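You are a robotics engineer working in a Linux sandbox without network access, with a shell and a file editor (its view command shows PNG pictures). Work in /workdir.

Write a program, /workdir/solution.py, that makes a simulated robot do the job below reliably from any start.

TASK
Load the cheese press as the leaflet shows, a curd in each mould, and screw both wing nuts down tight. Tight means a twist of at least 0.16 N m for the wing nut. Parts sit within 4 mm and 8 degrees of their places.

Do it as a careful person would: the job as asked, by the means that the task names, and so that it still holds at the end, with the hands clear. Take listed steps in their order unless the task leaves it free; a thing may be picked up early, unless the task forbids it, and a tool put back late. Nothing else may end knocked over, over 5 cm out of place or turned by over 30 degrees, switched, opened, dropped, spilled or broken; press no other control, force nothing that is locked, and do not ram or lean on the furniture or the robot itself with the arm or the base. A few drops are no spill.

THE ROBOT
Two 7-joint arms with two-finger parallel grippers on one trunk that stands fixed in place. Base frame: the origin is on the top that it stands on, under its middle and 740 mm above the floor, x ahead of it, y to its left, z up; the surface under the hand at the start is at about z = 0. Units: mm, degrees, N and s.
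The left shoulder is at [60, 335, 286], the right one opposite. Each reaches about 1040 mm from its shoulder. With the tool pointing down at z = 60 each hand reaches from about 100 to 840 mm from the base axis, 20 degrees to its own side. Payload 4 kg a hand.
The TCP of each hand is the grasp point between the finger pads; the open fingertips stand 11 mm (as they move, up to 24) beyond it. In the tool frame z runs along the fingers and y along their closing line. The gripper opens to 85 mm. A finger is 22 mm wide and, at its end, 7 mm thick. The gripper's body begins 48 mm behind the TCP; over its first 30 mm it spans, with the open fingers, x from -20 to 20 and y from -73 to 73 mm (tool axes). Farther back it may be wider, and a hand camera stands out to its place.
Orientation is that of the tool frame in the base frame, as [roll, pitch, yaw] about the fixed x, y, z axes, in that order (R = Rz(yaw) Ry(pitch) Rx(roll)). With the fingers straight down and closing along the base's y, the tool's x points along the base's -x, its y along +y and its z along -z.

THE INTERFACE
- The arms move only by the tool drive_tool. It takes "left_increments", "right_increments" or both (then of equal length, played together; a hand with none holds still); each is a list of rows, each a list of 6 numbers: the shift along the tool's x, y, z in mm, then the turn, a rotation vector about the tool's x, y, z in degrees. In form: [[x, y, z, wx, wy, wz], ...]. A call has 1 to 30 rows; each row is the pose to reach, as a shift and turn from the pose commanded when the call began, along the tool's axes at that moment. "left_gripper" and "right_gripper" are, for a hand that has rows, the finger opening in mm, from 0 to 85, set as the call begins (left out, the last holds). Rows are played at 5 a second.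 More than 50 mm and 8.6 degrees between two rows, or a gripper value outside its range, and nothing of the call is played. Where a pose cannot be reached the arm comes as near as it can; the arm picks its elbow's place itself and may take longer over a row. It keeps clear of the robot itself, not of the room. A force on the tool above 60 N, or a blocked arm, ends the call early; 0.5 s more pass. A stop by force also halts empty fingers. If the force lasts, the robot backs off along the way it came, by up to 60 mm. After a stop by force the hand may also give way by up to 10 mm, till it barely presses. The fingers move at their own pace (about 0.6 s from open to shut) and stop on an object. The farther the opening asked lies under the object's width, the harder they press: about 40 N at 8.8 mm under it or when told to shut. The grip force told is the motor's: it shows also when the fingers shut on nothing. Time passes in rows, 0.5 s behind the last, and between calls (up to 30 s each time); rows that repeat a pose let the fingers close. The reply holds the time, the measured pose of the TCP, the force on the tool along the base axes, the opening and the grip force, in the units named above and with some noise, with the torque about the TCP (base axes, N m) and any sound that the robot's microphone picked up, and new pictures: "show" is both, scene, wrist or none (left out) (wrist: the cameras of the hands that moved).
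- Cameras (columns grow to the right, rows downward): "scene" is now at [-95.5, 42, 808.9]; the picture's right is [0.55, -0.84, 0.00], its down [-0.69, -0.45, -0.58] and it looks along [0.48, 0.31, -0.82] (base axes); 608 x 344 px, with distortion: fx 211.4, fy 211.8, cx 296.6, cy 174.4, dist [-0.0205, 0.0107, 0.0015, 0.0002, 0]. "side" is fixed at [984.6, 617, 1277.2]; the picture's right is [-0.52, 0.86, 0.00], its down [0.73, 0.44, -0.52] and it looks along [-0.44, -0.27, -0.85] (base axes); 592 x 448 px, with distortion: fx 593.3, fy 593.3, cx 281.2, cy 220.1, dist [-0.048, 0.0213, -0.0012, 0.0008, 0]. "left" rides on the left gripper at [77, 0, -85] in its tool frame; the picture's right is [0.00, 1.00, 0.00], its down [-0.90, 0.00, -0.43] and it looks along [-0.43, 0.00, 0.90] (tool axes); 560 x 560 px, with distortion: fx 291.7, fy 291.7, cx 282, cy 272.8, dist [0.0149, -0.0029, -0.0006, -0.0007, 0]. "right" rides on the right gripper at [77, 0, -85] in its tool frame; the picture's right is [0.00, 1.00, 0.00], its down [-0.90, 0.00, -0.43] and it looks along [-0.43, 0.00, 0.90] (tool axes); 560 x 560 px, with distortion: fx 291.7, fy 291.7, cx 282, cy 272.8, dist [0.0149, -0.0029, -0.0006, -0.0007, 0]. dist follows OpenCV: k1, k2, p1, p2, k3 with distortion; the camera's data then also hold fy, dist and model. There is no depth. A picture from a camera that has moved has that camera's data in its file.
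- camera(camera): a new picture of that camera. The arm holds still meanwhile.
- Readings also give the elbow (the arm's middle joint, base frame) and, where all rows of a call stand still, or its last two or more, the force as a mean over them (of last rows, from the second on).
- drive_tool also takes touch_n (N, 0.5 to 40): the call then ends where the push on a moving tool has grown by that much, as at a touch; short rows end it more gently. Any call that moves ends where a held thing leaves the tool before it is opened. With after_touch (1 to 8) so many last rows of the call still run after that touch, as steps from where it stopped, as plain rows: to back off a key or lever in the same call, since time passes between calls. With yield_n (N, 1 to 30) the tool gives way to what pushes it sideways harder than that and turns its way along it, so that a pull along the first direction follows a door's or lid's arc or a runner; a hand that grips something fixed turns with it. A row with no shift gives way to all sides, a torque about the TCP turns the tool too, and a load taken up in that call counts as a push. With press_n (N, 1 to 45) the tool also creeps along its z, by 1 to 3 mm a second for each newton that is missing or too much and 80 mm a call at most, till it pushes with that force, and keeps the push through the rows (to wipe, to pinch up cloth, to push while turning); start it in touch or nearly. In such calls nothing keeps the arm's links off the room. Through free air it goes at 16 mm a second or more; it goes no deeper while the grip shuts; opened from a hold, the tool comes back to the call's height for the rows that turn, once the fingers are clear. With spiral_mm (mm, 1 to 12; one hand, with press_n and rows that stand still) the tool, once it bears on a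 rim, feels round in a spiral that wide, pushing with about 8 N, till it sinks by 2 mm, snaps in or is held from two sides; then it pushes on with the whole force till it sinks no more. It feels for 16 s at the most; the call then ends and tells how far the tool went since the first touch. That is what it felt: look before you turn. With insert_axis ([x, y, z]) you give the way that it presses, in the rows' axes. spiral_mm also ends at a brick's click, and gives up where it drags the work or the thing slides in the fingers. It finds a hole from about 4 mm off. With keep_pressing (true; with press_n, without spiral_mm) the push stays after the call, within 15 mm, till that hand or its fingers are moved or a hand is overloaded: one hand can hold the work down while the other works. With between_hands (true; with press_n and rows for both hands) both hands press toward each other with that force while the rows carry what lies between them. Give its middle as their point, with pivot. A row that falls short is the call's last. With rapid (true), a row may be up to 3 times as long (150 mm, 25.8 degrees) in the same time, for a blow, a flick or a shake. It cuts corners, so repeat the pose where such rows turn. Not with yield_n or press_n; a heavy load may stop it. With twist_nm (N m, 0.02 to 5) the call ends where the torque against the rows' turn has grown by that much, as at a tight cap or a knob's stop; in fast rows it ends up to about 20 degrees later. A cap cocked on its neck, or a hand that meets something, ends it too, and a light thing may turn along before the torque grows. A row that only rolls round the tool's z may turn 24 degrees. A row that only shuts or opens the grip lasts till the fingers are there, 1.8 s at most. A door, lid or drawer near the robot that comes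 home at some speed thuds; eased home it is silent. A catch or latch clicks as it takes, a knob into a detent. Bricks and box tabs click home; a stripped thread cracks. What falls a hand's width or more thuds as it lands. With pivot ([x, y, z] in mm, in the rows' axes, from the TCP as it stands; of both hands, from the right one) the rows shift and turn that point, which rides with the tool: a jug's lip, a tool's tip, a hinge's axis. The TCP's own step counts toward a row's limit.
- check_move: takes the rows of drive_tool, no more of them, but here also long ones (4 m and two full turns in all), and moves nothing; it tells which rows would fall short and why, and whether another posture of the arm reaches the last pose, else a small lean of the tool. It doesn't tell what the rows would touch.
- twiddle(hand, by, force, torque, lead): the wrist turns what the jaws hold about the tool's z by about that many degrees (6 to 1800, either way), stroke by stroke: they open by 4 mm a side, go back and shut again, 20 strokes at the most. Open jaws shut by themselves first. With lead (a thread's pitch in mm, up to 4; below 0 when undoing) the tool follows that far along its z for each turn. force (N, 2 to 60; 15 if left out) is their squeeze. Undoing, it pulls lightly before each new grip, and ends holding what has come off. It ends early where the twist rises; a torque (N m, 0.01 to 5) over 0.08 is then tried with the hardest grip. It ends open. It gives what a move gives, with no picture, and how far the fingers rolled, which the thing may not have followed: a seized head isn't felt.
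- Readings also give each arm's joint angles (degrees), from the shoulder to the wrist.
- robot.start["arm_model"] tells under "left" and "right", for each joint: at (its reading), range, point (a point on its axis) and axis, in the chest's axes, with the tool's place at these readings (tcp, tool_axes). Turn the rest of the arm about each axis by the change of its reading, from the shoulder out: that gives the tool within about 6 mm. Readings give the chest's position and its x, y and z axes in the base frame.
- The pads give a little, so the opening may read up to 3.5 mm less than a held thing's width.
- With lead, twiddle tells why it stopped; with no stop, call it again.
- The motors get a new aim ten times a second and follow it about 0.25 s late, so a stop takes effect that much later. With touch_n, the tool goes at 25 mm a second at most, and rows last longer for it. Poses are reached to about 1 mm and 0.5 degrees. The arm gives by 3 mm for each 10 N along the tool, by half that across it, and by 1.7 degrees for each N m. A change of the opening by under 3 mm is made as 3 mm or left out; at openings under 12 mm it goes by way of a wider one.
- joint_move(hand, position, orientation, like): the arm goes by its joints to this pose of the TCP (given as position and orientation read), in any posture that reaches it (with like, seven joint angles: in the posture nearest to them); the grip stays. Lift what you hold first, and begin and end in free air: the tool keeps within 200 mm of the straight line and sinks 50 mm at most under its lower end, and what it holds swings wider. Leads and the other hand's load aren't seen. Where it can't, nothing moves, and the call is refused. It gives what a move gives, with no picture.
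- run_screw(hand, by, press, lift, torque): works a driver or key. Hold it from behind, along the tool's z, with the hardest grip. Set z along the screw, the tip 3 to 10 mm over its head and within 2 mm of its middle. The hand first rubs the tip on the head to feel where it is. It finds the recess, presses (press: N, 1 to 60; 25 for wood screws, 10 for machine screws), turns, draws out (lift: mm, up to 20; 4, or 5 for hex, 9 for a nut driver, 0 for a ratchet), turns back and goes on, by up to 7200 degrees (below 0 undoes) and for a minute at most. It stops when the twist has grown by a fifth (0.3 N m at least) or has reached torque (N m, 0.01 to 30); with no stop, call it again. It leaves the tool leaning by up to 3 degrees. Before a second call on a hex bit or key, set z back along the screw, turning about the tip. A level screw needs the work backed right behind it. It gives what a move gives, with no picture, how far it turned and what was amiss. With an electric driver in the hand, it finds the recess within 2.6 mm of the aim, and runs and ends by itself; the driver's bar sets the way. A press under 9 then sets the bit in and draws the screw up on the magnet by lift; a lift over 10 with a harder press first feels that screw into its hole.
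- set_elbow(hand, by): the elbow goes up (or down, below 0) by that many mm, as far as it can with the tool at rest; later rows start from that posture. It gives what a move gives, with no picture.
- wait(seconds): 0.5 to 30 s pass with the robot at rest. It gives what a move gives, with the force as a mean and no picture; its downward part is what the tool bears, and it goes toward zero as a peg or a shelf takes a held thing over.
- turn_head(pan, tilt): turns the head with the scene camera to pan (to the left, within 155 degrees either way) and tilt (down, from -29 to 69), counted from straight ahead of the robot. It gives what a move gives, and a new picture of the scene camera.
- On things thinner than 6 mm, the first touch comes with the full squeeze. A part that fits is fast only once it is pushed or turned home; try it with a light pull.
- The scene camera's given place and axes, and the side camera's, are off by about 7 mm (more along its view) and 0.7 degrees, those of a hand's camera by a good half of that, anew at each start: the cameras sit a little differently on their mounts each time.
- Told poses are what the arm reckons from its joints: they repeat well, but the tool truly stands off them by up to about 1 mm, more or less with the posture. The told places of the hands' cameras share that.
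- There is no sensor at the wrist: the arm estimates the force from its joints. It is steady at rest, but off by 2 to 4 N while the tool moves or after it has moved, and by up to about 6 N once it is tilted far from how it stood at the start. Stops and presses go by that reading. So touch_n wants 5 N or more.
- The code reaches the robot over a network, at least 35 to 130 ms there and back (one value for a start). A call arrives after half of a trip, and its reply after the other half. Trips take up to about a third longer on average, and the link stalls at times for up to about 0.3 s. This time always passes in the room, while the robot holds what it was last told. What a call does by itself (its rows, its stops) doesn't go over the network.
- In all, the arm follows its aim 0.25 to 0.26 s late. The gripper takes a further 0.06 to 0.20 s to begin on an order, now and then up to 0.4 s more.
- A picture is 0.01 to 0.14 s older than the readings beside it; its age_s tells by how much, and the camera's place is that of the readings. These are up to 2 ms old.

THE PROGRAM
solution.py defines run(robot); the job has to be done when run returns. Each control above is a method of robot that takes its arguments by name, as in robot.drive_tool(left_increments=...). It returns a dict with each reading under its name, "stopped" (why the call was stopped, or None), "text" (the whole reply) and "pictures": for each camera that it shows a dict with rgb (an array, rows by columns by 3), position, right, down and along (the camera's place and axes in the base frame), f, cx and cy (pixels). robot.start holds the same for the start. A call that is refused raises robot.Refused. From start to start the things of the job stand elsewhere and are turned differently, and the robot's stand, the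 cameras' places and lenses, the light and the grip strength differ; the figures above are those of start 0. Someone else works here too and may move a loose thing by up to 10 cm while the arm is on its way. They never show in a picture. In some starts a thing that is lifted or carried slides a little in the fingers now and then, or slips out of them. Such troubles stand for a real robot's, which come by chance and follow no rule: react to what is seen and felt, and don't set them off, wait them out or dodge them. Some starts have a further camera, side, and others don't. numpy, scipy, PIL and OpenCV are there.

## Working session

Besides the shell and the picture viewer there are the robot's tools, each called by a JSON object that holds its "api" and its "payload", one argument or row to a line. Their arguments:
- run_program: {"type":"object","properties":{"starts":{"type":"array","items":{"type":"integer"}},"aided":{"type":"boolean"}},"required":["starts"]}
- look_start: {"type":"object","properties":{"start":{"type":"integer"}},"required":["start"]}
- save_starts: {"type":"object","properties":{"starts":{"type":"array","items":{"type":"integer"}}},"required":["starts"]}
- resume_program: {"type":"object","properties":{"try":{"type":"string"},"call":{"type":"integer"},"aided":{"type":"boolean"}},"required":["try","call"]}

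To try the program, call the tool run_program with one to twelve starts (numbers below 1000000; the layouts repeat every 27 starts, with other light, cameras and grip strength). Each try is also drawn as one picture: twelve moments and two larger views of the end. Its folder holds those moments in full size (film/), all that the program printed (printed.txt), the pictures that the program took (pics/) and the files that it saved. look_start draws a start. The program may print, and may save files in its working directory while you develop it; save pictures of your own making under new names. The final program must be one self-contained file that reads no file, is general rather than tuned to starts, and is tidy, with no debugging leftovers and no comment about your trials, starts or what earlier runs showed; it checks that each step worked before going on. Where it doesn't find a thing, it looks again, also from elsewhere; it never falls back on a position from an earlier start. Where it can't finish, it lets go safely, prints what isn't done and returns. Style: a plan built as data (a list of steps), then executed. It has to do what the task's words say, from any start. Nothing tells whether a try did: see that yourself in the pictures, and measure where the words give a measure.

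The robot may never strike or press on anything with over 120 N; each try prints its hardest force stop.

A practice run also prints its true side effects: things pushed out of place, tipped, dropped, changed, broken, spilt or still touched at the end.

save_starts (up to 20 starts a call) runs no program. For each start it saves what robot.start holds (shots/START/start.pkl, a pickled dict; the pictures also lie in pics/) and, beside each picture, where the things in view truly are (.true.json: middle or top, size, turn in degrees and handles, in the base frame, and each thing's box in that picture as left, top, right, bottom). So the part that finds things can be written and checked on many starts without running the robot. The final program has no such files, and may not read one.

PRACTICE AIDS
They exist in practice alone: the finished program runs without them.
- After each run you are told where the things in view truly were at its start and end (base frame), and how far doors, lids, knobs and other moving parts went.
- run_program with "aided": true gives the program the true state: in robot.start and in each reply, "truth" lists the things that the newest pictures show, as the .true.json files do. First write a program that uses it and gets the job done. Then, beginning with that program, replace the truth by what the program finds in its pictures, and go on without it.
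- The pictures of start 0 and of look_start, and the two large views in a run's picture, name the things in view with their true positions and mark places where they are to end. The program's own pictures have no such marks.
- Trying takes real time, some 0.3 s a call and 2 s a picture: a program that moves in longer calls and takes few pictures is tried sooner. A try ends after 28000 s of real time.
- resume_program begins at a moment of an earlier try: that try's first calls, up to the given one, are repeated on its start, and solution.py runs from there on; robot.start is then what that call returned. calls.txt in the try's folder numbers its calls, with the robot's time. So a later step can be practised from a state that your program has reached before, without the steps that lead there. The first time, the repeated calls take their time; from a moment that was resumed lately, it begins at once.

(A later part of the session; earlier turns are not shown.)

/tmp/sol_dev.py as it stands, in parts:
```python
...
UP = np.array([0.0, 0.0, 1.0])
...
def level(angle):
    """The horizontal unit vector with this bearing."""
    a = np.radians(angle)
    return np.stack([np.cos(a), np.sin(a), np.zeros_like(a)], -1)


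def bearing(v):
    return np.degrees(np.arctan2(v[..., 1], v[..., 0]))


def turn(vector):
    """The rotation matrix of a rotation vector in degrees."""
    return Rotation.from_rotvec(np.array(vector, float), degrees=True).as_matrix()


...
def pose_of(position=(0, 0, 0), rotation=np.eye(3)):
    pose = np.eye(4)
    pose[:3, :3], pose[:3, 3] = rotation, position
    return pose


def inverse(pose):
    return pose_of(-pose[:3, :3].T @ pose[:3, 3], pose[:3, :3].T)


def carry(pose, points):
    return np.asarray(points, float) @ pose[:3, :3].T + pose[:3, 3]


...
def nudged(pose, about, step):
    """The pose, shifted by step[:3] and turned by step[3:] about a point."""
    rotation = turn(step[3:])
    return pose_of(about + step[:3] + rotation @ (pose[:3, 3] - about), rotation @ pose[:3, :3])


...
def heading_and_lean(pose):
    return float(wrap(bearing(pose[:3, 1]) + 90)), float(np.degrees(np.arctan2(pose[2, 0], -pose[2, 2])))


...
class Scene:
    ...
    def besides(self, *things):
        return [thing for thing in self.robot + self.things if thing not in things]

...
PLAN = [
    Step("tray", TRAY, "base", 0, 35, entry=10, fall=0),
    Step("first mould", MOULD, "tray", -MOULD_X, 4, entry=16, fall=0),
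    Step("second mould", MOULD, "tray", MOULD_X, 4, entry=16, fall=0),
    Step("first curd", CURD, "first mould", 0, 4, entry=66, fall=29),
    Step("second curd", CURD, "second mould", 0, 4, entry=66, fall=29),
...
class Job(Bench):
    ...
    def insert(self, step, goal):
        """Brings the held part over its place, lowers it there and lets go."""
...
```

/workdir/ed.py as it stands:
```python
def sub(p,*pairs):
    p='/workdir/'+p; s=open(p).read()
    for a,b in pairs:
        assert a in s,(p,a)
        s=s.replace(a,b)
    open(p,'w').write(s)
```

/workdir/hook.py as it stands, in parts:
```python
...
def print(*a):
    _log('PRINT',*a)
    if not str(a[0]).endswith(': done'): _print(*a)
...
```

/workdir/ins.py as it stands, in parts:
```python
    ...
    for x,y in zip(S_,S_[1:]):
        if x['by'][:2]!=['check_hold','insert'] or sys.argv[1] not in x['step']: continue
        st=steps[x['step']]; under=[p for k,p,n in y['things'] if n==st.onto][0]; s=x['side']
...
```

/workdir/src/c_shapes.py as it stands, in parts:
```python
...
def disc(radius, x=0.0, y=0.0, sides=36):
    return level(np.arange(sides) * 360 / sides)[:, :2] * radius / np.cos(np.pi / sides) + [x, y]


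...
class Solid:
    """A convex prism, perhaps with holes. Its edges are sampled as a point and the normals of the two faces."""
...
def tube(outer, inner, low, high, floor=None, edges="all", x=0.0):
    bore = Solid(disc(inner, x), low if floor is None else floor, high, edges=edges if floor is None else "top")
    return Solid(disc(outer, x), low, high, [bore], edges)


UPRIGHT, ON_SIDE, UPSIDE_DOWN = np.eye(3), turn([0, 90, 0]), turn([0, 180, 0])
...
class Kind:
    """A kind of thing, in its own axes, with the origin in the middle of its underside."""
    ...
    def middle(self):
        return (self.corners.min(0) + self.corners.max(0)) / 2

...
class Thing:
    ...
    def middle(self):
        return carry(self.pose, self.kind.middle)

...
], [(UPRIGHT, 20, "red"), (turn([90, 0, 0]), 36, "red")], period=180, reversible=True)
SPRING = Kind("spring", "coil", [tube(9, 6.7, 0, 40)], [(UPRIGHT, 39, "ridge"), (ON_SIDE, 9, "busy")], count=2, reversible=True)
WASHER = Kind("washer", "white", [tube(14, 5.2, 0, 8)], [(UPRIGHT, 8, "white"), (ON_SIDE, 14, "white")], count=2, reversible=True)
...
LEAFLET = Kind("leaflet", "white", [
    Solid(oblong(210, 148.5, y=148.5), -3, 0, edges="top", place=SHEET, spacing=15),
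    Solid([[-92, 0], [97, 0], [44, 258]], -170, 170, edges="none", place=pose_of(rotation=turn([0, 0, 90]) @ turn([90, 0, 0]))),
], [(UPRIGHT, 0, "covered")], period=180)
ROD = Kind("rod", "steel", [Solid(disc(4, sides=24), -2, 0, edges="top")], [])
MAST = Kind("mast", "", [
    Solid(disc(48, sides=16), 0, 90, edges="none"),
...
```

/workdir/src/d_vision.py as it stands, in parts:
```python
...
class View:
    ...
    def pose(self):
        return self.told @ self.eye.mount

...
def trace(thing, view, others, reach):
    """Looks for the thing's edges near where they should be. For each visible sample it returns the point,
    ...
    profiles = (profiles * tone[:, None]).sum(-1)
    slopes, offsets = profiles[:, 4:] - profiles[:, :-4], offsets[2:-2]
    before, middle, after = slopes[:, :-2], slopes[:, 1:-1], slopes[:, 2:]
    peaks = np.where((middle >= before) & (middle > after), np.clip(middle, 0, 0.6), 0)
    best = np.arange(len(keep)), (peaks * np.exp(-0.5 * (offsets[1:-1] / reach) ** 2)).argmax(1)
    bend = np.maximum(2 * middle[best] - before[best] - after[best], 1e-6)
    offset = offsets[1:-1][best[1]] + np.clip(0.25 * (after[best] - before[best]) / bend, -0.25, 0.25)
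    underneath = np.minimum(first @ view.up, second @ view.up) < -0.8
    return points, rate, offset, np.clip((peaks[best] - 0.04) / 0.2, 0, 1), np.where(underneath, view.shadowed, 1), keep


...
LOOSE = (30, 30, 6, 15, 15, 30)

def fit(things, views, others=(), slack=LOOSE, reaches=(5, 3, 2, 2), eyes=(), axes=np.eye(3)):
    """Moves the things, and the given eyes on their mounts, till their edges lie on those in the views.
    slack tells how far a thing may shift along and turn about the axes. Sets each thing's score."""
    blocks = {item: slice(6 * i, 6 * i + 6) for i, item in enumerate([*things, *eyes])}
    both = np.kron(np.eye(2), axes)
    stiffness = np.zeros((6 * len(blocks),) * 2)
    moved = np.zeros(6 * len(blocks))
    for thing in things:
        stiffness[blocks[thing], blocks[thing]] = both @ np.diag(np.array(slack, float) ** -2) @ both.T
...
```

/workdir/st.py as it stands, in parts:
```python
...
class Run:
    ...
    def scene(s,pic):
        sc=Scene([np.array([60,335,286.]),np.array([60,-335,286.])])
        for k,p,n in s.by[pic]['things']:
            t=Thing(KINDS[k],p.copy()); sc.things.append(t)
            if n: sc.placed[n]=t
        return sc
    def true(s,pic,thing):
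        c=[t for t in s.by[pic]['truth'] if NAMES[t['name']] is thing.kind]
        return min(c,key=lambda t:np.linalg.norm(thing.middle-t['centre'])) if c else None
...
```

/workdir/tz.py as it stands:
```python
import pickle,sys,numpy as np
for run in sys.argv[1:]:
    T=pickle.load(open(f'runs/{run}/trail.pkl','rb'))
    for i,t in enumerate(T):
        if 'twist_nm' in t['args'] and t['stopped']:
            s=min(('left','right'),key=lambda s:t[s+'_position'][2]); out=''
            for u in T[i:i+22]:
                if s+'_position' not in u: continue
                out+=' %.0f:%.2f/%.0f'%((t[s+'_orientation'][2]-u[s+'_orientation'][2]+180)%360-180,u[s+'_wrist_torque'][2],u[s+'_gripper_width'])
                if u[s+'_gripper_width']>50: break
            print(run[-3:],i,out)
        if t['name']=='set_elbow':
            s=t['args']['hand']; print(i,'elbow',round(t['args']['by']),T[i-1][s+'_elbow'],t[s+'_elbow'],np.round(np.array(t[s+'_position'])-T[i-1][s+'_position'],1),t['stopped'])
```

```bash
cd /workdir
cat > /tmp/e.py <<'E'
import sys; sys.path.insert(0,'/workdir')
from ed import sub
s=open('src/d_vision.py').read()
i=s.index('def fit(')
s=s[:i]+'''def fit(things, views, others=(), slack=LOOSE, reaches=(5, 3, 2, 2), eyes=(), axes=np.eye(3), as_one=False):
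    """Moves the things, and the given eyes on their mounts, till their edges lie on those in the views.
    slack tells how far a thing may shift along and turn about the axes. Sets each thing's score."""
    leaders = {thing: things[0] if as_one else thing for thing in things}
    blocks = {item: slice(6 * i, 6 * i + 6) for i, item in enumerate([*dict.fromkeys(leaders.values()), *eyes])}
    both = np.kron(np.eye(2), axes)
    stiffness = np.kron(np.eye(len(blocks)), both @ np.diag(np.array(slack, float) ** -2) @ both.T)
    moved = np.zeros(6 * len(blocks))
    for eye in eyes:
        stiffness[blocks[eye], blocks[eye]] = np.diag(eye.slack ** -2)
        moved[blocks[eye]] = np.r_[eye.mount[:3, 3], Rotation.from_matrix(eye.mount[:3, :3]).as_rotvec(degrees=True)]
    for reach in reaches:
        matrix, vector = stiffness.copy(), -stiffness @ moved
        pivots = {thing: leader.middle for thing, leader in leaders.items()}
        for thing, leader in leaders.items():
            hiders, agreed, seen = [t for t in [*things, *others] if t is not thing], 0.0, 8.0
            for view in views:
                traced = trace(thing, view, hiders, reach)
                if traced is None:
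                    continue
                points, rate, offset, strength, trust = traced
                rows = np.zeros((len(points), len(moved)))
                rows[:, blocks[leader]] = np.c_[rate, np.radians(np.cross(points - pivots[thing], rate))]
                if view.eye in blocks:
                    lever = np.radians(np.cross(points - view.pose[:3, 3], rate))
                    rows[:, blocks[view.eye]] = -np.c_[rate @ view.pose[:3, :3], lever @ view.pose[:3, :3]]
                weight = strength * trust / (1 + (offset / (0.3 * reach)) ** 2) * min(1, 40 / trust.sum()) * 2
                matrix += rows.T @ (rows * weight[:, None])
                vector += rows.T @ (offset * weight)
                agreed += (strength * trust * np.clip(2.5 - 1.25 * np.abs(offset), 0, 1)).sum()
                seen += trust.sum()
            thing.score = agreed / seen
        step = np.linalg.solve(matrix, vector)
        moved += step
        for thing, leader in leaders.items():
            thing.pose = nudged(thing.pose, pivots[thing], step[blocks[leader]])
        for eye in eyes:
            eye.mount = eye.mount @ pose_of(step[blocks[eye]][:3], turn(step[blocks[eye]][3:]))


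'''
open('src/d_vision.py','w').write(s)
sub('src/d_vision.py',(''', np.where(underneath, view.shadowed, 1), keep
''',''', np.where(underneath, view.shadowed, 1)
'''))
sub('src/c_shapes.py',('''[tube(9, 6.7, 0, 40)], [(UPRIGHT, 39, "ridge")''','''[tube(9, 6.7, 0, 38.7)], [(UPRIGHT, 38.7, "ridge")'''),
('''ROD = Kind("rod", "steel", [Solid(disc(4, sides=24), -2, 0, edges="top")], [])
''',''))
E
python /tmp/e.py; cat > gp.py <<'E'
from st import *
steps={s.name:s for s in PLAN}
VAR={'base':(0,(3,3,.01,.01,.01,1.5)),'baseZ':(0,(3,3,.2,.01,.01,1.5)),'base.3':(0,(.3,.3,.1,.01,.01,.3)),'grp':(1,(3,3,.01,.01,.01,1.5)),'grp.3':(1,(.3,.3,.01,.01,.01,.3)),'grpZ':(1,(.3,.3,.1,.01,.01,.3)),'grp6':(1,(.5,.5,.15,.04,.04,.3))}
res={k:[] for k in VAR}; lab=[]
for run in sys.argv[1:]:
    r=Run(run); P={}; cnt=0
    for x in r.S:
        if x['by'][0]=='pick': cnt=0
        if not(x['by'][:2]==['check_hold','insert'] or x['by'][0]=='verify'): continue
        cnt+=1
        if x['by'][0]!='verify' and cnt>2: continue
        v=r.view(x['pic']); sc=r.scene(x['pic']); st=steps[x['step']]; others=[t for t in sc.besides(*sc.placed.values()) if t.middle[2]<40 or t.kind is LEAFLET]
        new=[t for t in sc.things if t not in others and t not in sc.placed.values()]
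        for name,(grp,slack) in VAR.items():
            pl=P.setdefault(name,{'base':replace(sc.placed['base'])}); b=pl['base']
            flat=pose_of(b.pose[:3,3]*[1,1,0],turn(bearing(b.pose[:3,0])*UP))@inverse(b.pose)
            for t in pl.values(): t.pose=flat@t.pose
            seen=[replace(t) for t in pl.values()]; n=len(seen) if grp else 1
            fit(seen[:n],[v],others+new+seen[n:],slack,(5,3,2,2),as_one=True); best=max(t.score for t in seen[:n])
            if best>.35:
                d=seen[0].pose@inverse(b.pose)
                for t in pl.values(): t.pose=d@t.pose
            u=replace(pl[st.onto])
            if st.onto!='base':
                fit([u],[v],others+new+[t for t in pl.values() if t is not pl[st.onto]],(.15,.15,.01,.01,.01,.1),(3,2,2))
                if u.score>.45: pl[st.onto].pose=u.pose
            u=pl[st.onto]
            if x['by'][0]=='verify':
                part=Thing(st.kind,pose_of(carry(u.pose,[st.x,0,st.z-st.screw]),turn(bearing(new[0].pose[:3,0])*UP))); p0=part.pose
                fit([part],[v],others+list(pl.values()),(3,3,.01,.01,.01,10)); pl[st.name]=part
                if part.score<.3: part.pose=p0
            elif cnt==2:
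                t=r.true(x['pic'],u); e=(u.middle-t['centre']); h=heading_and_lean(x['tool'])[0]
                res[name].append([e@level(h),e@level(h+90),best,b.pose[2,3]])
        if cnt==2 and x['by'][0]!='verify': lab.append((run[-2:],st.name,round(heading_and_lean(x['tool'])[1])))
for k,v in res.items():
    v=np.array(v); print(k,'mean',v.mean(0),'sd',v.std(0),'max',np.abs(v).max(0),'minscore',v[:,2].min().round(2))
for i,l in enumerate(lab):
    if max(abs(res[k][i][0]) for k in res)>1.6 or res['grpZ'][i][2]<.5: print(l,[round(float(res[k][i][0]),1) for k in res],round(res['grpZ'][i][2],2))
E
(python gp.py 022_start39 022_start40 > /tmp/g1 & python gp.py 022_start41 022_start4 022_start7 > /tmp/g2; wait); cat /tmp/g1 /tmp/g2
```

```text
base mean [ nan  nan 0.37  nan] sd [ nan  nan 0.42  nan] max [nan nan 0.9 nan] minscore 0.0
baseZ mean [ nan  nan 0.37  nan] sd [ nan  nan 0.42  nan] max [nan nan 0.9 nan] minscore 0.0
base.3 mean [ nan  nan 0.38  nan] sd [ nan  nan 0.42  nan] max [nan nan 0.9 nan] minscore 0.0
grp mean [ nan  nan 0.38  nan] sd [ nan  nan 0.42  nan] max [nan nan 0.9 nan] minscore 0.0
grp.3 mean [ nan  nan 0.38  nan] sd [ nan  nan 0.42  nan] max [nan nan 0.9 nan] minscore 0.0
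grpZ mean [ nan  nan 0.39  nan] sd [ nan  nan 0.42  nan] max [nan nan 0.9 nan] minscore 0.0
grp6 mean [ nan  nan 0.38  nan] sd [ nan  nan 0.43  nan] max [nan nan 0.9 nan] minscore 0.0
('39', 'second mould', 0) [2.2, 1.8, 0.1, 0.1, 0.1, 0.1, 0.1] 0.84
('39', 'first follower', 0) [7.0, 7.1, 4.9, 14.6, 14.8, 4.4, 9.1] 0.0
('39', 'second follower', 0) [-11.5, -27.1, -28.7, -4278.2, -8270.0, -25.9, -692.8] 0.29
('39', 'bar', 0) [402366.0, -816.0, -25770.6, -1.9322779483691e+23, -1.4944990200013476e+25, -25619.3, -6.0121077274183656e+16] 0.0
('39', 'first spring', 0) [1.343704199189818e+68, -1.7266771177423338e+62, 1.4220393679037797e+61, -6.485195297513794e+210, -1.3070077097922766e+225, 1.4098360160488365e+61, 4.697210030665245e+165] 0.0
('39', 'second spring', 0) [nan, nan, nan, nan, nan, nan, nan] 0.0
('39', 'first washer', 0) [nan, nan, nan, nan, nan, nan, nan] 0.0
('39', 'second washer', 12) [nan, nan, nan, nan, nan, nan, nan] 0.0
('39', 'first wing nut', 0) [nan, nan, nan, nan, nan, nan, nan] 0.0
('39', 'second wing nut', 0) [nan, nan, nan, nan, nan, nan, nan] 0.0
('40', 'second mould', -12) [2.0, 1.7, 0.8, 0.1, 0.1, 0.1, 0.1] 0.8
('40', 'second curd', -12) [-2.6, -2.3, -2.2, -1.8, -1.9, -1.7, -2.0] 0.88
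('40', 'first follower', -12) [1.6, 1.3, 0.2, 0.6, 0.5, 1.7, 0.5] 0.16
('40', 'second follower', 24) [-35.0, -31.4, -19.0, -34.0, -27.7, -34.9, -31.0] 0.0
('40', 'bar', 0) [3.2, 2.8, 1.3, 2.2, 1.8, 1.8, 2.1] 0.0
('40', 'first spring', 0) [-1.8, -1.4, 0.1, -0.8, -0.4, -0.4, -0.7] 0.0
('40', 'second spring', 0) [-4.7, -4.3, -3.0, -4.0, -3.7, -3.5, -3.8] 0.0
('40', 'first washer', 0) [8.1, 8.0, 8.4, 9.0, 8.9, 8.6, 8.7] 0.0
('40', 'second washer', 0) [-1.9, -1.4, 0.0, -0.8, -0.5, -0.4, -0.7] 0.0
('40', 'first wing nut', 0) [-4.5, -4.1, -2.8, -3.8, -3.5, -3.3, -3.6] 0.0
('40', 'second wing nut', 0) [2.7, 3.0, 4.6, 4.1, 4.4, 4.2, 4.0] 0.0
base mean [ nan  nan 0.43  nan] sd [nan nan 0.4 nan] max [ nan  nan 0.91  nan] minscore 0.0
baseZ mean [ nan  nan 0.44  nan] sd [ nan  nan 0.41  nan] max [ nan  nan 0.91  nan] minscore 0.0
base.3 mean [ nan  nan 0.43  nan] sd [ nan  nan 0.41  nan] max [ nan  nan 0.91  nan] minscore 0.0
grp mean [ nan  nan 0.45  nan] sd [ nan  nan 0.41  nan] max [ nan  nan 0.93  nan] minscore 0.0
grp.3 mean [ nan  nan 0.44  nan] sd [ nan  nan 0.41  nan] max [ nan  nan 0.93  nan] minscore 0.0
grpZ mean [ nan  nan 0.44  nan] sd [ nan  nan 0.41  nan] max [ nan  nan 0.93  nan] minscore 0.0
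grp6 mean [ nan  nan 0.44  nan] sd [ nan  nan 0.41  nan] max [ nan  nan 0.93  nan] minscore 0.0
('41', 'first follower', 0) [1.7, 0.2, 1.2, -2.1, -1.0, 1.4, 0.7] 0.55
('41', 'second follower', -12) [-14.2, -2.5, -0.5, -62.0, -24.2, 0.1, -1.3] 0.0
('41', 'bar', -12) [-2.1, 1.0, 0.6, 146.1, 2.0, 0.6, 0.8] 0.0
('41', 'first spring', 0) [1716532953.4, -0.3, -0.5, 4.218731490737875e+33, 1351332145277046.2, 1.8, 0.1] 0.0
('41', 'second spring', -24) [6.644245568065614e+94, 0.2, -0.1, 3.100730150903619e+289, 1.1857108126759736e+141, 3.5, 0.0] 0.0
('41', 'first washer', -12) [nan, 2809.9, 0.3, nan, nan, 4.7, -0.0] 0.0
('41', 'second washer', -24) [nan, -3.076344307741559e+43, -0.6, nan, nan, -4.4, 0.1] 0.0
('t4', 'first follower', 0) [6.9, 8.1, 2.3, 3.4, 4.0, 4.2, 3.7] 0.42
('t4', 'second follower', 0) [14.7, 15.6, 8.4, 16.4, 19.4, 18.1, 17.8] 0.0
('t4', 'bar', 24) [-2.4, -2.8, 0.2, 0.9, 0.8, 0.9, 1.0] 0.0
('t4', 'first spring', 0) [0.1, 0.0, 1.5, 2.9, 1.3, 1.6, 2.6] 0.0
('t4', 'second spring', -12) [-2.3, -2.6, -1.3, -2.3, -0.4, -1.0, -2.0] 0.0
('t4', 'first washer', -12) [1.1, 1.1, 1.7, 3.0, 1.1, 1.5, 2.7] 0.0
('t7', 'first follower', 0) [-1.0, -1.9, 0.6, 0.5, 0.9, 0.9, 0.7] 0.27
('t7', 'second follower', 12) [-0.5, -8.8, -3.0, 0.5, -1.6, -2.5, -3.9] 0.13
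('t7', 'bar', 24) [-0.1, -2600.5, 0.1, 0.5, 0.6, 0.5, 0.3] 0.0
('t7', 'first spring', 0) [-1080900642041.9, -3.096888828721057e+42, -91899295480852.9, -1080017554829.8, -14861970957747.6, -91907501978432.9, -205922760465515.5] 0.0
('t7', 'second spring', 12) [7.372450737768967e+111, nan, 4.96872174943391e+126, 7.330289401391342e+111, 3.1204258870520814e+119, 4.9746538773550687e+126, 5.991523030857336e+128] 0.0
('t7', 'first washer', 0) [nan, nan, nan, nan, nan, nan, nan] 0.0
('t7', 'second washer', 35) [nan, nan, nan, nan, nan, nan, nan] 0.0/tmp/sol_dev.py:765: RuntimeWarning: divide by zero encountered in divide
  rate = across * (view.lens[0, 0] / local[:, 2] / np.linalg.norm(normal, axis=1))[:, None]
/tmp/sol_dev.py:765: RuntimeWarning: invalid value encountered in multiply
  rate = across * (view.lens[0, 0] / local[:, 2] / np.linalg.norm(normal, axis=1))[:, None]
numpy/linalg/_linalg.py:2828: RuntimeWarning: overflow encountered in multiply
  s = (x.conj() * x).real
/tmp/sol_dev.py:752: RuntimeWarning: overflow encountered in multiply
  crease = (np.minimum(*facing) > 0) & (np.abs(shading) > 0.5) & (np.abs((first * second).sum(1)) < 0.5)
numpy/linalg/_linalg.py:2792: RuntimeWarning: overflow encountered in dot
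  sqnorm = x.dot(x)
/tmp/sol_dev.py:63: RuntimeWarning: overflow encountered in matmul
  return pose_of(-pose[:3, :3].T @ pose[:3, 3], pose[:3, :3].T)
/workdir/gp.py:16: RuntimeWarning: invalid value encountered in matmul
  flat=pose_of(b.pose[:3,3]*[1,1,0],turn(bearing(b.pose[:3,0])*UP))@inverse(b.pose)
/workdir/gp.py:17: RuntimeWarning: overflow encountered in matmul
  for t in pl.values(): t.pose=flat@t.pose
/tmp/sol_dev.py:67: RuntimeWarning: invalid value encountered in matmul
  return np.asarray(points, float) @ pose[:3, :3].T + pose[:3, 3]
/tmp/sol_dev.py:746: RuntimeWarning: invalid value encountered in matmul
  points, first, second = np.moveaxis(thing.kind.edges @ rotation.T, 1, 0)
/tmp/sol_dev.py:34: RuntimeWarning: invalid value encountered in divide
  return v / np.maximum(np.linalg.norm(v, axis=-1, keepdims=True), 1e-9)
/tmp/sol_dev.py:747: RuntimeWarning: invalid value encountered in add
  points = points + thing.pose[:3, 3]
/tmp/sol_dev.py:81: RuntimeWarning: invalid value encountered in matmul
  return pose_of(about + step[:3] + rotation @ (pose[:3, 3] - about), rotation @ pose[:3, :3])
/tmp/sol_dev.py:63: RuntimeWarning: invalid value encountered in matmul
  return pose_of(-pose[:3, :3].T @ pose[:3, 3], pose[:3, :3].T)
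numpy/linalg/_linalg.py:2828: RuntimeWarning: overflow encountered in multiply
  s = (x.conj() * x).real
/tmp/sol_dev.py:752: RuntimeWarning: overflow encountered in multiply
  crease = (np.minimum(*facing) > 0) & (np.abs(shading) > 0.5) & (np.abs((first * second).sum(1)) < 0.5)
numpy/linalg/_linalg.py:2792: RuntimeWarning: overflow encountered in dot
  sqnorm = x.dot(x)
numpy/_core/numeric.py:1753: RuntimeWarning: invalid value encountered in multiply
  multiply(a1, b2, out=cp0)
numpy/_core/numeric.py:1757: RuntimeWarning: invalid value encountered in multiply
  multiply(a0, b2, out=tmp)
numpy/_core/numeric.py:1759: RuntimeWarning: invalid value encountered in multiply
  multiply(a0, b1, out=cp2)
numpy/_core/numeric.py:1760: RuntimeWarning: invalid value encountered in multiply
  multiply(a1, b0, out=tmp)
/tmp/sol_dev.py:812: RuntimeWarning: invalid value encountered in multiply
  matrix += rows.T @ (rows * weight[:, None])
/tmp/sol_dev.py:813: RuntimeWarning: invalid value encountered in matmul
  vector += rows.T @ (offset * weight)
/tmp/sol_dev.py:812: RuntimeWarning: invalid value encountered in matmul
  matrix += rows.T @ (rows * weight[:, None])
/workdir/gp.py:17: RuntimeWarning: overflow encountered in matmul
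  for t in pl.values(): t.pose=flat@t.pose
/tmp/sol_dev.py:67: RuntimeWarning: invalid value encountered in matmul
  return np.asarray(points, float) @ pose[:3, :3].T + pose[:3, 3]
/tmp/sol_dev.py:746: RuntimeWarning: invalid value encountered in matmul
  points, first, second = np.moveaxis(thing.kind.edges @ rotation.T, 1, 0)
/tmp/sol_dev.py:34: RuntimeWarning: invalid value encountered in divide
  return v / np.maximum(np.linalg.norm(v, axis=-1, keepdims=True), 1e-9)
/tmp/sol_dev.py:747: RuntimeWarning: invalid value encountered in add
  points = points + thing.pose[:3, 3]
/tmp/sol_dev.py:81: RuntimeWarning: invalid value encountered in matmul
  return pose_of(about + step[:3] + rotation @ (pose[:3, 3] - about), rotation @ pose[:3, :3])
/tmp/sol_dev.py:63: RuntimeWarning: invalid value encountered in matmul
  return pose_of(-pose[:3, :3].T @ pose[:3, 3], pose[:3, :3].T)
/workdir/gp.py:16: RuntimeWarning: invalid value encountered in matmul
  flat=pose_of(b.pose[:3,3]*[1,1,0],turn(bearing(b.pose[:3,0])*UP))@inverse(b.pose)
/tmp/sol_dev.py:361: RuntimeWarning: overflow encountered in divide
  share = (offsets - normals @ origin) / np.where(rate == 0, 1e-9, rate)
/tmp/sol_dev.py:765: RuntimeWarning: divide by zero encountered in divide
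  rate = across * (view.lens[0, 0] / local[:, 2] / np.linalg.norm(normal, axis=1))[:, None]
/tmp/sol_dev.py:765: RuntimeWarning: invalid value encountered in multiply
  rate = across * (view.lens[0, 0] / local[:, 2] / np.linalg.norm(normal, axis=1))[:, None]
numpy/_core/numeric.py:1754: RuntimeWarning: invalid value encountered in multiply
  tmp = np.multiply(a2, b1, out=...)
numpy/_core/numeric.py:1756: RuntimeWarning: invalid value encountered in multiply
  multiply(a2, b0, out=cp1)
numpy/_core/numeric.py:1753: RuntimeWarning: invalid value encountered in multiply
  multiply(a1, b2, out=cp0)
numpy/_core/numeric.py:1757: RuntimeWarning: invalid value encountered in multiply
  multiply(a0, b2, out=tmp)
numpy/_core/numeric.py:1759: RuntimeWarning: invalid value encountered in multiply
  multiply(a0, b1, out=cp2)
numpy/_core/numeric.py:1760: RuntimeWarning: invalid value encountered in multiply
  multiply(a1, b0, out=tmp)
/tmp/sol_dev.py:812: RuntimeWarning: invalid value encountered in multiply
  matrix += rows.T @ (rows * weight[:, None])
/tmp/sol_dev.py:812: RuntimeWarning: invalid value encountered in matmul
  matrix += rows.T @ (rows * weight[:, None])
/tmp/sol_dev.py:813: RuntimeWarning: invalid value encountered in matmul
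  vector += rows.T @ (offset * weight)
/tmp/sol_dev.py:361: RuntimeWarning: overflow encountered in divide
  share = (offsets - normals @ origin) / np.where(rate == 0, 1e-9, rate)
```

```bash
cd /workdir && wc -l src/*.py hook.py && cat build.sh && cat src/a_head.py src/b_arm.py
```

```text
   111 src/a_head.py
   190 src/b_arm.py
   211 src/c_shapes.py
   312 src/d_vision.py
   171 src/e_scene.py
   575 src/f_plan.py
   132 src/g_bench.py
   262 src/h_job.py
    70 hook.py
  2034 total
#!/bin/sh
# build.sh [extra files]: concatenates the sources into solution.py
cd /workdir && cat src/*.py "$@" > solution.py
"""Load the cheese press and screw both wing nuts down.

The job is a list of steps (PLAN). For each step a part is found with the hand cameras, picked,
stood up or passed on by way of the table where that is needed, fitted, and then checked.
Units are mm, degrees, N and s; places are in the robot's base frame.
"""
from contextlib import contextmanager, suppress
from copy import copy
from dataclasses import dataclass, replace
from functools import cached_property

import cv2
import numpy as np
from scipy.spatial.transform import Rotation

UP = np.array([0.0, 0.0, 1.0])


class Trouble(Exception):
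    """A move or a step did not go as planned."""


class Dropped(Trouble):
    """The part is no longer between the fingers."""


# ---------------------------------------------------------------- geometry

def wrap(angle):
    return (angle + 180.0) % 360.0 - 180.0


def unit(v):
    return v / np.maximum(np.linalg.norm(v, axis=-1, keepdims=True), 1e-9)


def level(angle):
    """The horizontal unit vector with this bearing."""
    a = np.radians(angle)
    return np.stack([np.cos(a), np.sin(a), np.zeros_like(a)], -1)


def bearing(v):
    return np.degrees(np.arctan2(v[..., 1], v[..., 0]))


def turn(vector):
    """The rotation matrix of a rotation vector in degrees."""
    return Rotation.from_rotvec(np.array(vector, float), degrees=True).as_matrix()


def angle_between(a, b):
    return float(np.degrees(Rotation.from_matrix(a.T @ b).magnitude()))


def pose_of(position=(0, 0, 0), rotation=np.eye(3)):
    pose = np.eye(4)
    pose[:3, :3], pose[:3, 3] = rotation, position
    return pose


def inverse(pose):
    return pose_of(-pose[:3, :3].T @ pose[:3, 3], pose[:3, :3].T)


def carry(pose, points):
    return np.asarray(points, float) @ pose[:3, :3].T + pose[:3, 3]


def shifted(pose, by):
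    """The pose or poses, shifted by one vector or by many."""
    by = np.asarray(by, float)
    moved = np.broadcast_to(pose, np.broadcast_shapes(pose.shape[:-2], by.shape[:-1]) + (4, 4)).copy()
    moved[..., :3, 3] += by
    return moved


def nudged(pose, about, step):
    """The pose, shifted by step[:3] and turned by step[3:] about a point."""
    rotation = turn(step[3:])
    return pose_of(about + step[:3] + rotation @ (pose[:3, 3] - about), rotation @ pose[:3, :3])


def tool_axes(heading, lean):
    """Tool axes with a level closing line. The camera stands out toward the heading, and the
    fingers point that way by the lean."""
    heading, lean = np.broadcast_arrays(np.asarray(heading, float), np.radians(lean))
    ahead, c, s = level(heading), np.cos(lean)[..., None], np.sin(lean)[..., None]
    return np.stack([ahead * c + UP * s, level(heading - 90), ahead * s - UP * c], -1)


def tool_pose(position, heading, lean=0.0):
    return pose_of(position, tool_axes(heading, lean))


def heading_and_lean(pose):
    return float(wrap(bearing(pose[:3, 1]) + 90)), float(np.degrees(np.arctan2(pose[2, 0], -pose[2, 2])))


def fingertip(opening):
    """How far the fingertips stand beyond the TCP at this opening."""
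    return 11 + 0.93 * (np.sqrt(57.15 ** 2 - (opening / 2 - 4.9) ** 2) - 43)


def straight(start, end, step=45.0, turn_step=8.0):
    """Poses on the straight way from start (left out) to end."""
    shift = end[:3, 3] - start[:3, 3]
    spin = Rotation.from_matrix(end[:3, :3] @ start[:3, :3].T).as_rotvec(degrees=True)
    count = int(max(1, np.ceil(np.linalg.norm(shift) / step), np.ceil(np.linalg.norm(spin) / turn_step)))
    return [pose_of(start[:3, 3] + shift * t, turn(spin * t) @ start[:3, :3]) for t in np.arange(1, count + 1) / count]


# ---------------------------------------------------------------- the arms

class Link:
    """The robot, with its latest readings."""

    def __init__(self, robot):
        self.robot, self.reply = robot, robot.start

    def call(self, name, **arguments):
        try:
            reply = getattr(self.robot, name)(**arguments)
        except self.robot.Refused as refusal:
            raise Trouble(f"{name} was refused: {refusal}") from None
        if "left_position" in reply:
            self.reply = reply
        return reply


class Arm:
    """One arm: what it can reach with its elbow up, and checked moves."""

    def __init__(self, link, side):
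        self.link, self.side, self.mirror = link, side, 1 if side == "left" else -1
        start = link.robot.start
        model = start["arm_model"][side]
        points = np.array(model["point"]) + start["chest position"]
        self.shoulder = np.array([points[0, 0], points[0, 1], points[1, 2]])
        self.upper = np.linalg.norm(points[3] - points[1])
        self.fore = np.linalg.norm(points[5] - points[3])
        self.hand = np.linalg.norm(np.array(model["tcp"]) + start["chest position"] - points[5])
        self.aim = self.pose
        self.opening = 85.0
        self.parking = self.from_polar([310, self.mirror * 45, 350, -self.mirror * 30, 0])

    def reading(self, name):
        return self.link.reply[f"{self.side}_{name}"]

    @property
    def pose(self):
        rotation = Rotation.from_euler("xyz", self.reading("orientation"), degrees=True).as_matrix()
        return pose_of(self.reading("position"), rotation)

    @property
    def width(self):
        return self.reading("gripper_width")

    def wrist(self, poses):
        return poses[..., :3, 3] - self.hand * poses[..., :3, 2]

    def posture(self, poses):
        """Joint angles and elbow places with the elbow up, and the distance from shoulder to wrist."""
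        out = self.wrist(poses) - self.shoulder
        span, azimuth = np.linalg.norm(out, axis=-1), bearing(out)
        a, b = self.upper, self.fore
        lift = np.arccos(np.clip((a * a + span ** 2 - b * b) / (2 * a * span), -1, 1))
        pitch = np.arccos(out[..., 2] / span) - lift
        bend = np.arccos(np.clip((span ** 2 - a * a - b * b) / (2 * a * b), -1, 1))
        ahead, slope = level(azimuth), (pitch + bend)[..., None]
        elbow = self.shoulder + a * (ahead * np.sin(pitch)[..., None] + UP * np.cos(pitch)[..., None])
        forearm = np.stack([ahead * np.cos(slope) - UP * np.sin(slope), level(azimuth + 90),
                            ahead * np.sin(slope) + UP * np.cos(slope)], -2)
        m = forearm @ poses[..., :3, :3]
        joints = [-self.mirror * np.radians(azimuth), pitch, np.zeros_like(pitch), bend,
                  self.mirror * np.arctan2(m[..., 1, 2], m[..., 0, 2]), np.arccos(np.clip(m[..., 2, 2], -1, 1)),
                  self.mirror * np.arctan2(-m[..., 2, 1], m[..., 2, 0])]
        return np.degrees(np.stack(joints, -1)), elbow, span

    def ease(self, poses):
        """How far the poses lie inside the arm's limits, in degrees or the like; below 0 is out of reach."""
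        joints, _, span = self.posture(poses)
        joints = np.abs(joints)
        radius = np.linalg.norm((self.wrist(poses) - self.shoulder)[..., :2], axis=-1)
        return np.min([(span - 250) / 2, (self.upper + self.fore - 6 - span) / 2, (radius - 130) / 2,
                       135 - joints[..., 0], 140 - joints[..., 4], 113 - joints[..., 5], joints[..., 5] - 8,
                       160 - joints[..., 6]], axis=0)

    def rows(self, poses):
        steps = inverse(self.aim) @ np.array(poses)
        return np.hstack([steps[:, :3, 3], Rotation.from_matrix(steps[:, :3, :3]).as_rotvec(degrees=True)])

    def play(self, poses, opening=None, rest=1, **options):
        """Drives through the poses. Returns why the move was stopped, or None."""
        poses = list(poses) + [poses[-1]] * rest
        if opening is not None:
            self.opening = options[f"{self.side}_gripper"] = float(opening)
        while poses:
            rows = self.rows(poses[:30])
            wide = np.flatnonzero(np.linalg.norm(rows[:, 3:], axis=1) > 170)
            count = wide[0] if len(wide) else len(rows)
            reply = self.link.call("drive_tool", **{f"{self.side}_increments": rows[:count].tolist()}, **options)
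            options.pop(f"{self.side}_gripper", None)
            self.aim, poses = poses[count - 1], poses[count:]
            if reply["stopped"]:
                self.aim = self.pose
                return reply["stopped"]
            missed = np.linalg.norm(self.pose[:3, 3] - self.aim[:3, 3])
            if "press_n" in options:
                self.aim = shifted(self.aim, self.aim[:3, 2] * (inverse(self.aim) @ self.pose)[2, 3])
            elif missed > 6 or angle_between(self.pose[:3, :3], self.aim[:3, :3]) > 4:
                self.aim = self.pose
                return f"the {self.side} arm fell short by {missed:.0f} mm"
        return None

    def follow(self, poses, opening=None, **options):
        """Drives through the poses, which is expected to go without a stop."""
        stopped = self.play(poses, opening, **options)
        if stopped:
            raise (Dropped if "left the tool" in stopped else Trouble)(stopped)

    def cruise(self, poses, opening=None):
        """Follows a long way in stages, and raises the elbow again where it has sagged."""
        for stage in np.array_split(np.array(poses), int(np.ceil(len(poses) / 14))):
            self.follow(stage, opening)
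            opening, sag = None, self.posture(self.aim)[1][2] - self.reading("elbow")[2]
            if sag > 15:
                with suppress(Trouble):
                    self.link.call("set_elbow", hand=self.side, by=float(sag))

    def move(self, pose, step=45.0, opening=None):
        self.follow(straight(self.aim, pose, step), opening)

    def grip(self, opening):
        self.play([self.aim], opening)

    def roll(self, by, step, **options):
        """Turns the hand about its own axis. Returns why that was stopped, or None."""
        count = max(1, int(np.ceil(abs(by) / step)))
        return self.play([self.aim @ pose_of(rotation=turn(by * (i + 1) / count * UP)) for i in range(count)], **options)

    def settle(self, within=0.4):
        """Takes up what friction leaves between the aim and the hand."""
        goal = self.aim
        for _ in range(3):
            miss = goal[:3, 3] - self.pose[:3, 3]
            twist = Rotation.from_matrix(goal[:3, :3] @ self.pose[:3, :3].T).as_rotvec(degrees=True)
            if np.linalg.norm(miss) < within and np.linalg.norm(twist) < within:
                break
            self.follow([pose_of(goal[:3, 3] + 0.7 * miss, turn(0.7 * twist) @ goal[:3, :3])], rest=0)
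            self.aim = goal

    def would_reach(self, poses):
        """Asks the robot whether it can follow these poses from where it stands."""
        keep = np.unique(np.linspace(0, len(poses) - 1, min(len(poses), 30)).round().astype(int))
        rows = self.rows([poses[i] for i in keep])
        if np.linalg.norm(rows[:, 3:], axis=1).max() > 170:
            return True
        try:
            return "fall short" not in self.link.call("check_move", **{f"{self.side}_increments": rows.tolist()})["text"]
        except Trouble:
            return True

    def strain(self):
        """How far the arm's posture has strayed from the one with the elbow up, in degrees."""
        return np.abs(np.array(self.reading("joint angles")) - self.posture(self.aim)[0]).max()

    def swing_to(self, pose):
        """Goes by the joints to a pose high in free air and ends with the elbow up."""
        orientation = Rotation.from_matrix(pose[:3, :3]).as_euler("xyz", degrees=True)
        self.link.call("joint_move", hand=self.side, position=pose[:3, 3].tolist(),
                       orientation=orientation.tolist(), like=self.posture(pose)[0].tolist())
        self.aim = self.pose

    def polar(self, pose):
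        """A pose as wrist radius, wrist azimuth, TCP height, heading from the azimuth, and lean."""
        out = self.wrist(pose) - self.shoulder
        heading, lean = heading_and_lean(pose)
        return np.array([np.hypot(*out[:2]), bearing(out), pose[2, 3], wrap(heading - bearing(out)), lean])

    def from_polar(self, values):
        radius, azimuth, height, twist, lean = np.moveaxis(np.asarray(values, float), -1, 0)
        poses = np.zeros(radius.shape + (4, 4))
        poses[..., :3, :3], poses[..., 3, 3] = tool_axes(azimuth + twist, lean), 1
        poses[..., :3, 3] = self.shoulder + radius[..., None] * level(azimuth) + self.hand * poses[..., :3, 2]
        poses[..., 2, 3] = height
        return poses

    def arc(self, start, end, step=45.0, turn_step=7.8):
        """Poses from start to end that swing round the shoulder, so that the wrist doesn't wind up."""
        a, b = self.polar(start), self.polar(end)
        fine = self.from_polar(a + np.linspace(0, 1, 61)[:, None] * (b - a))
        turned = Rotation.from_matrix(fine[1:, :3, :3] @ fine[:-1, :3, :3].transpose(0, 2, 1)).magnitude()
        effort = np.maximum(np.linalg.norm(np.diff(fine[:, :3, 3], axis=0), axis=1) / step, np.degrees(turned) / turn_step)
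        done = np.r_[0, np.cumsum(effort + 1e-6)]
        count = int(np.ceil(done[-1]))
        shares = np.interp(np.arange(1, count + 1) / count * done[-1], done, np.linspace(0, 1, 61))
        return list(self.from_polar(a + shares[:, None] * (b - a)))
```

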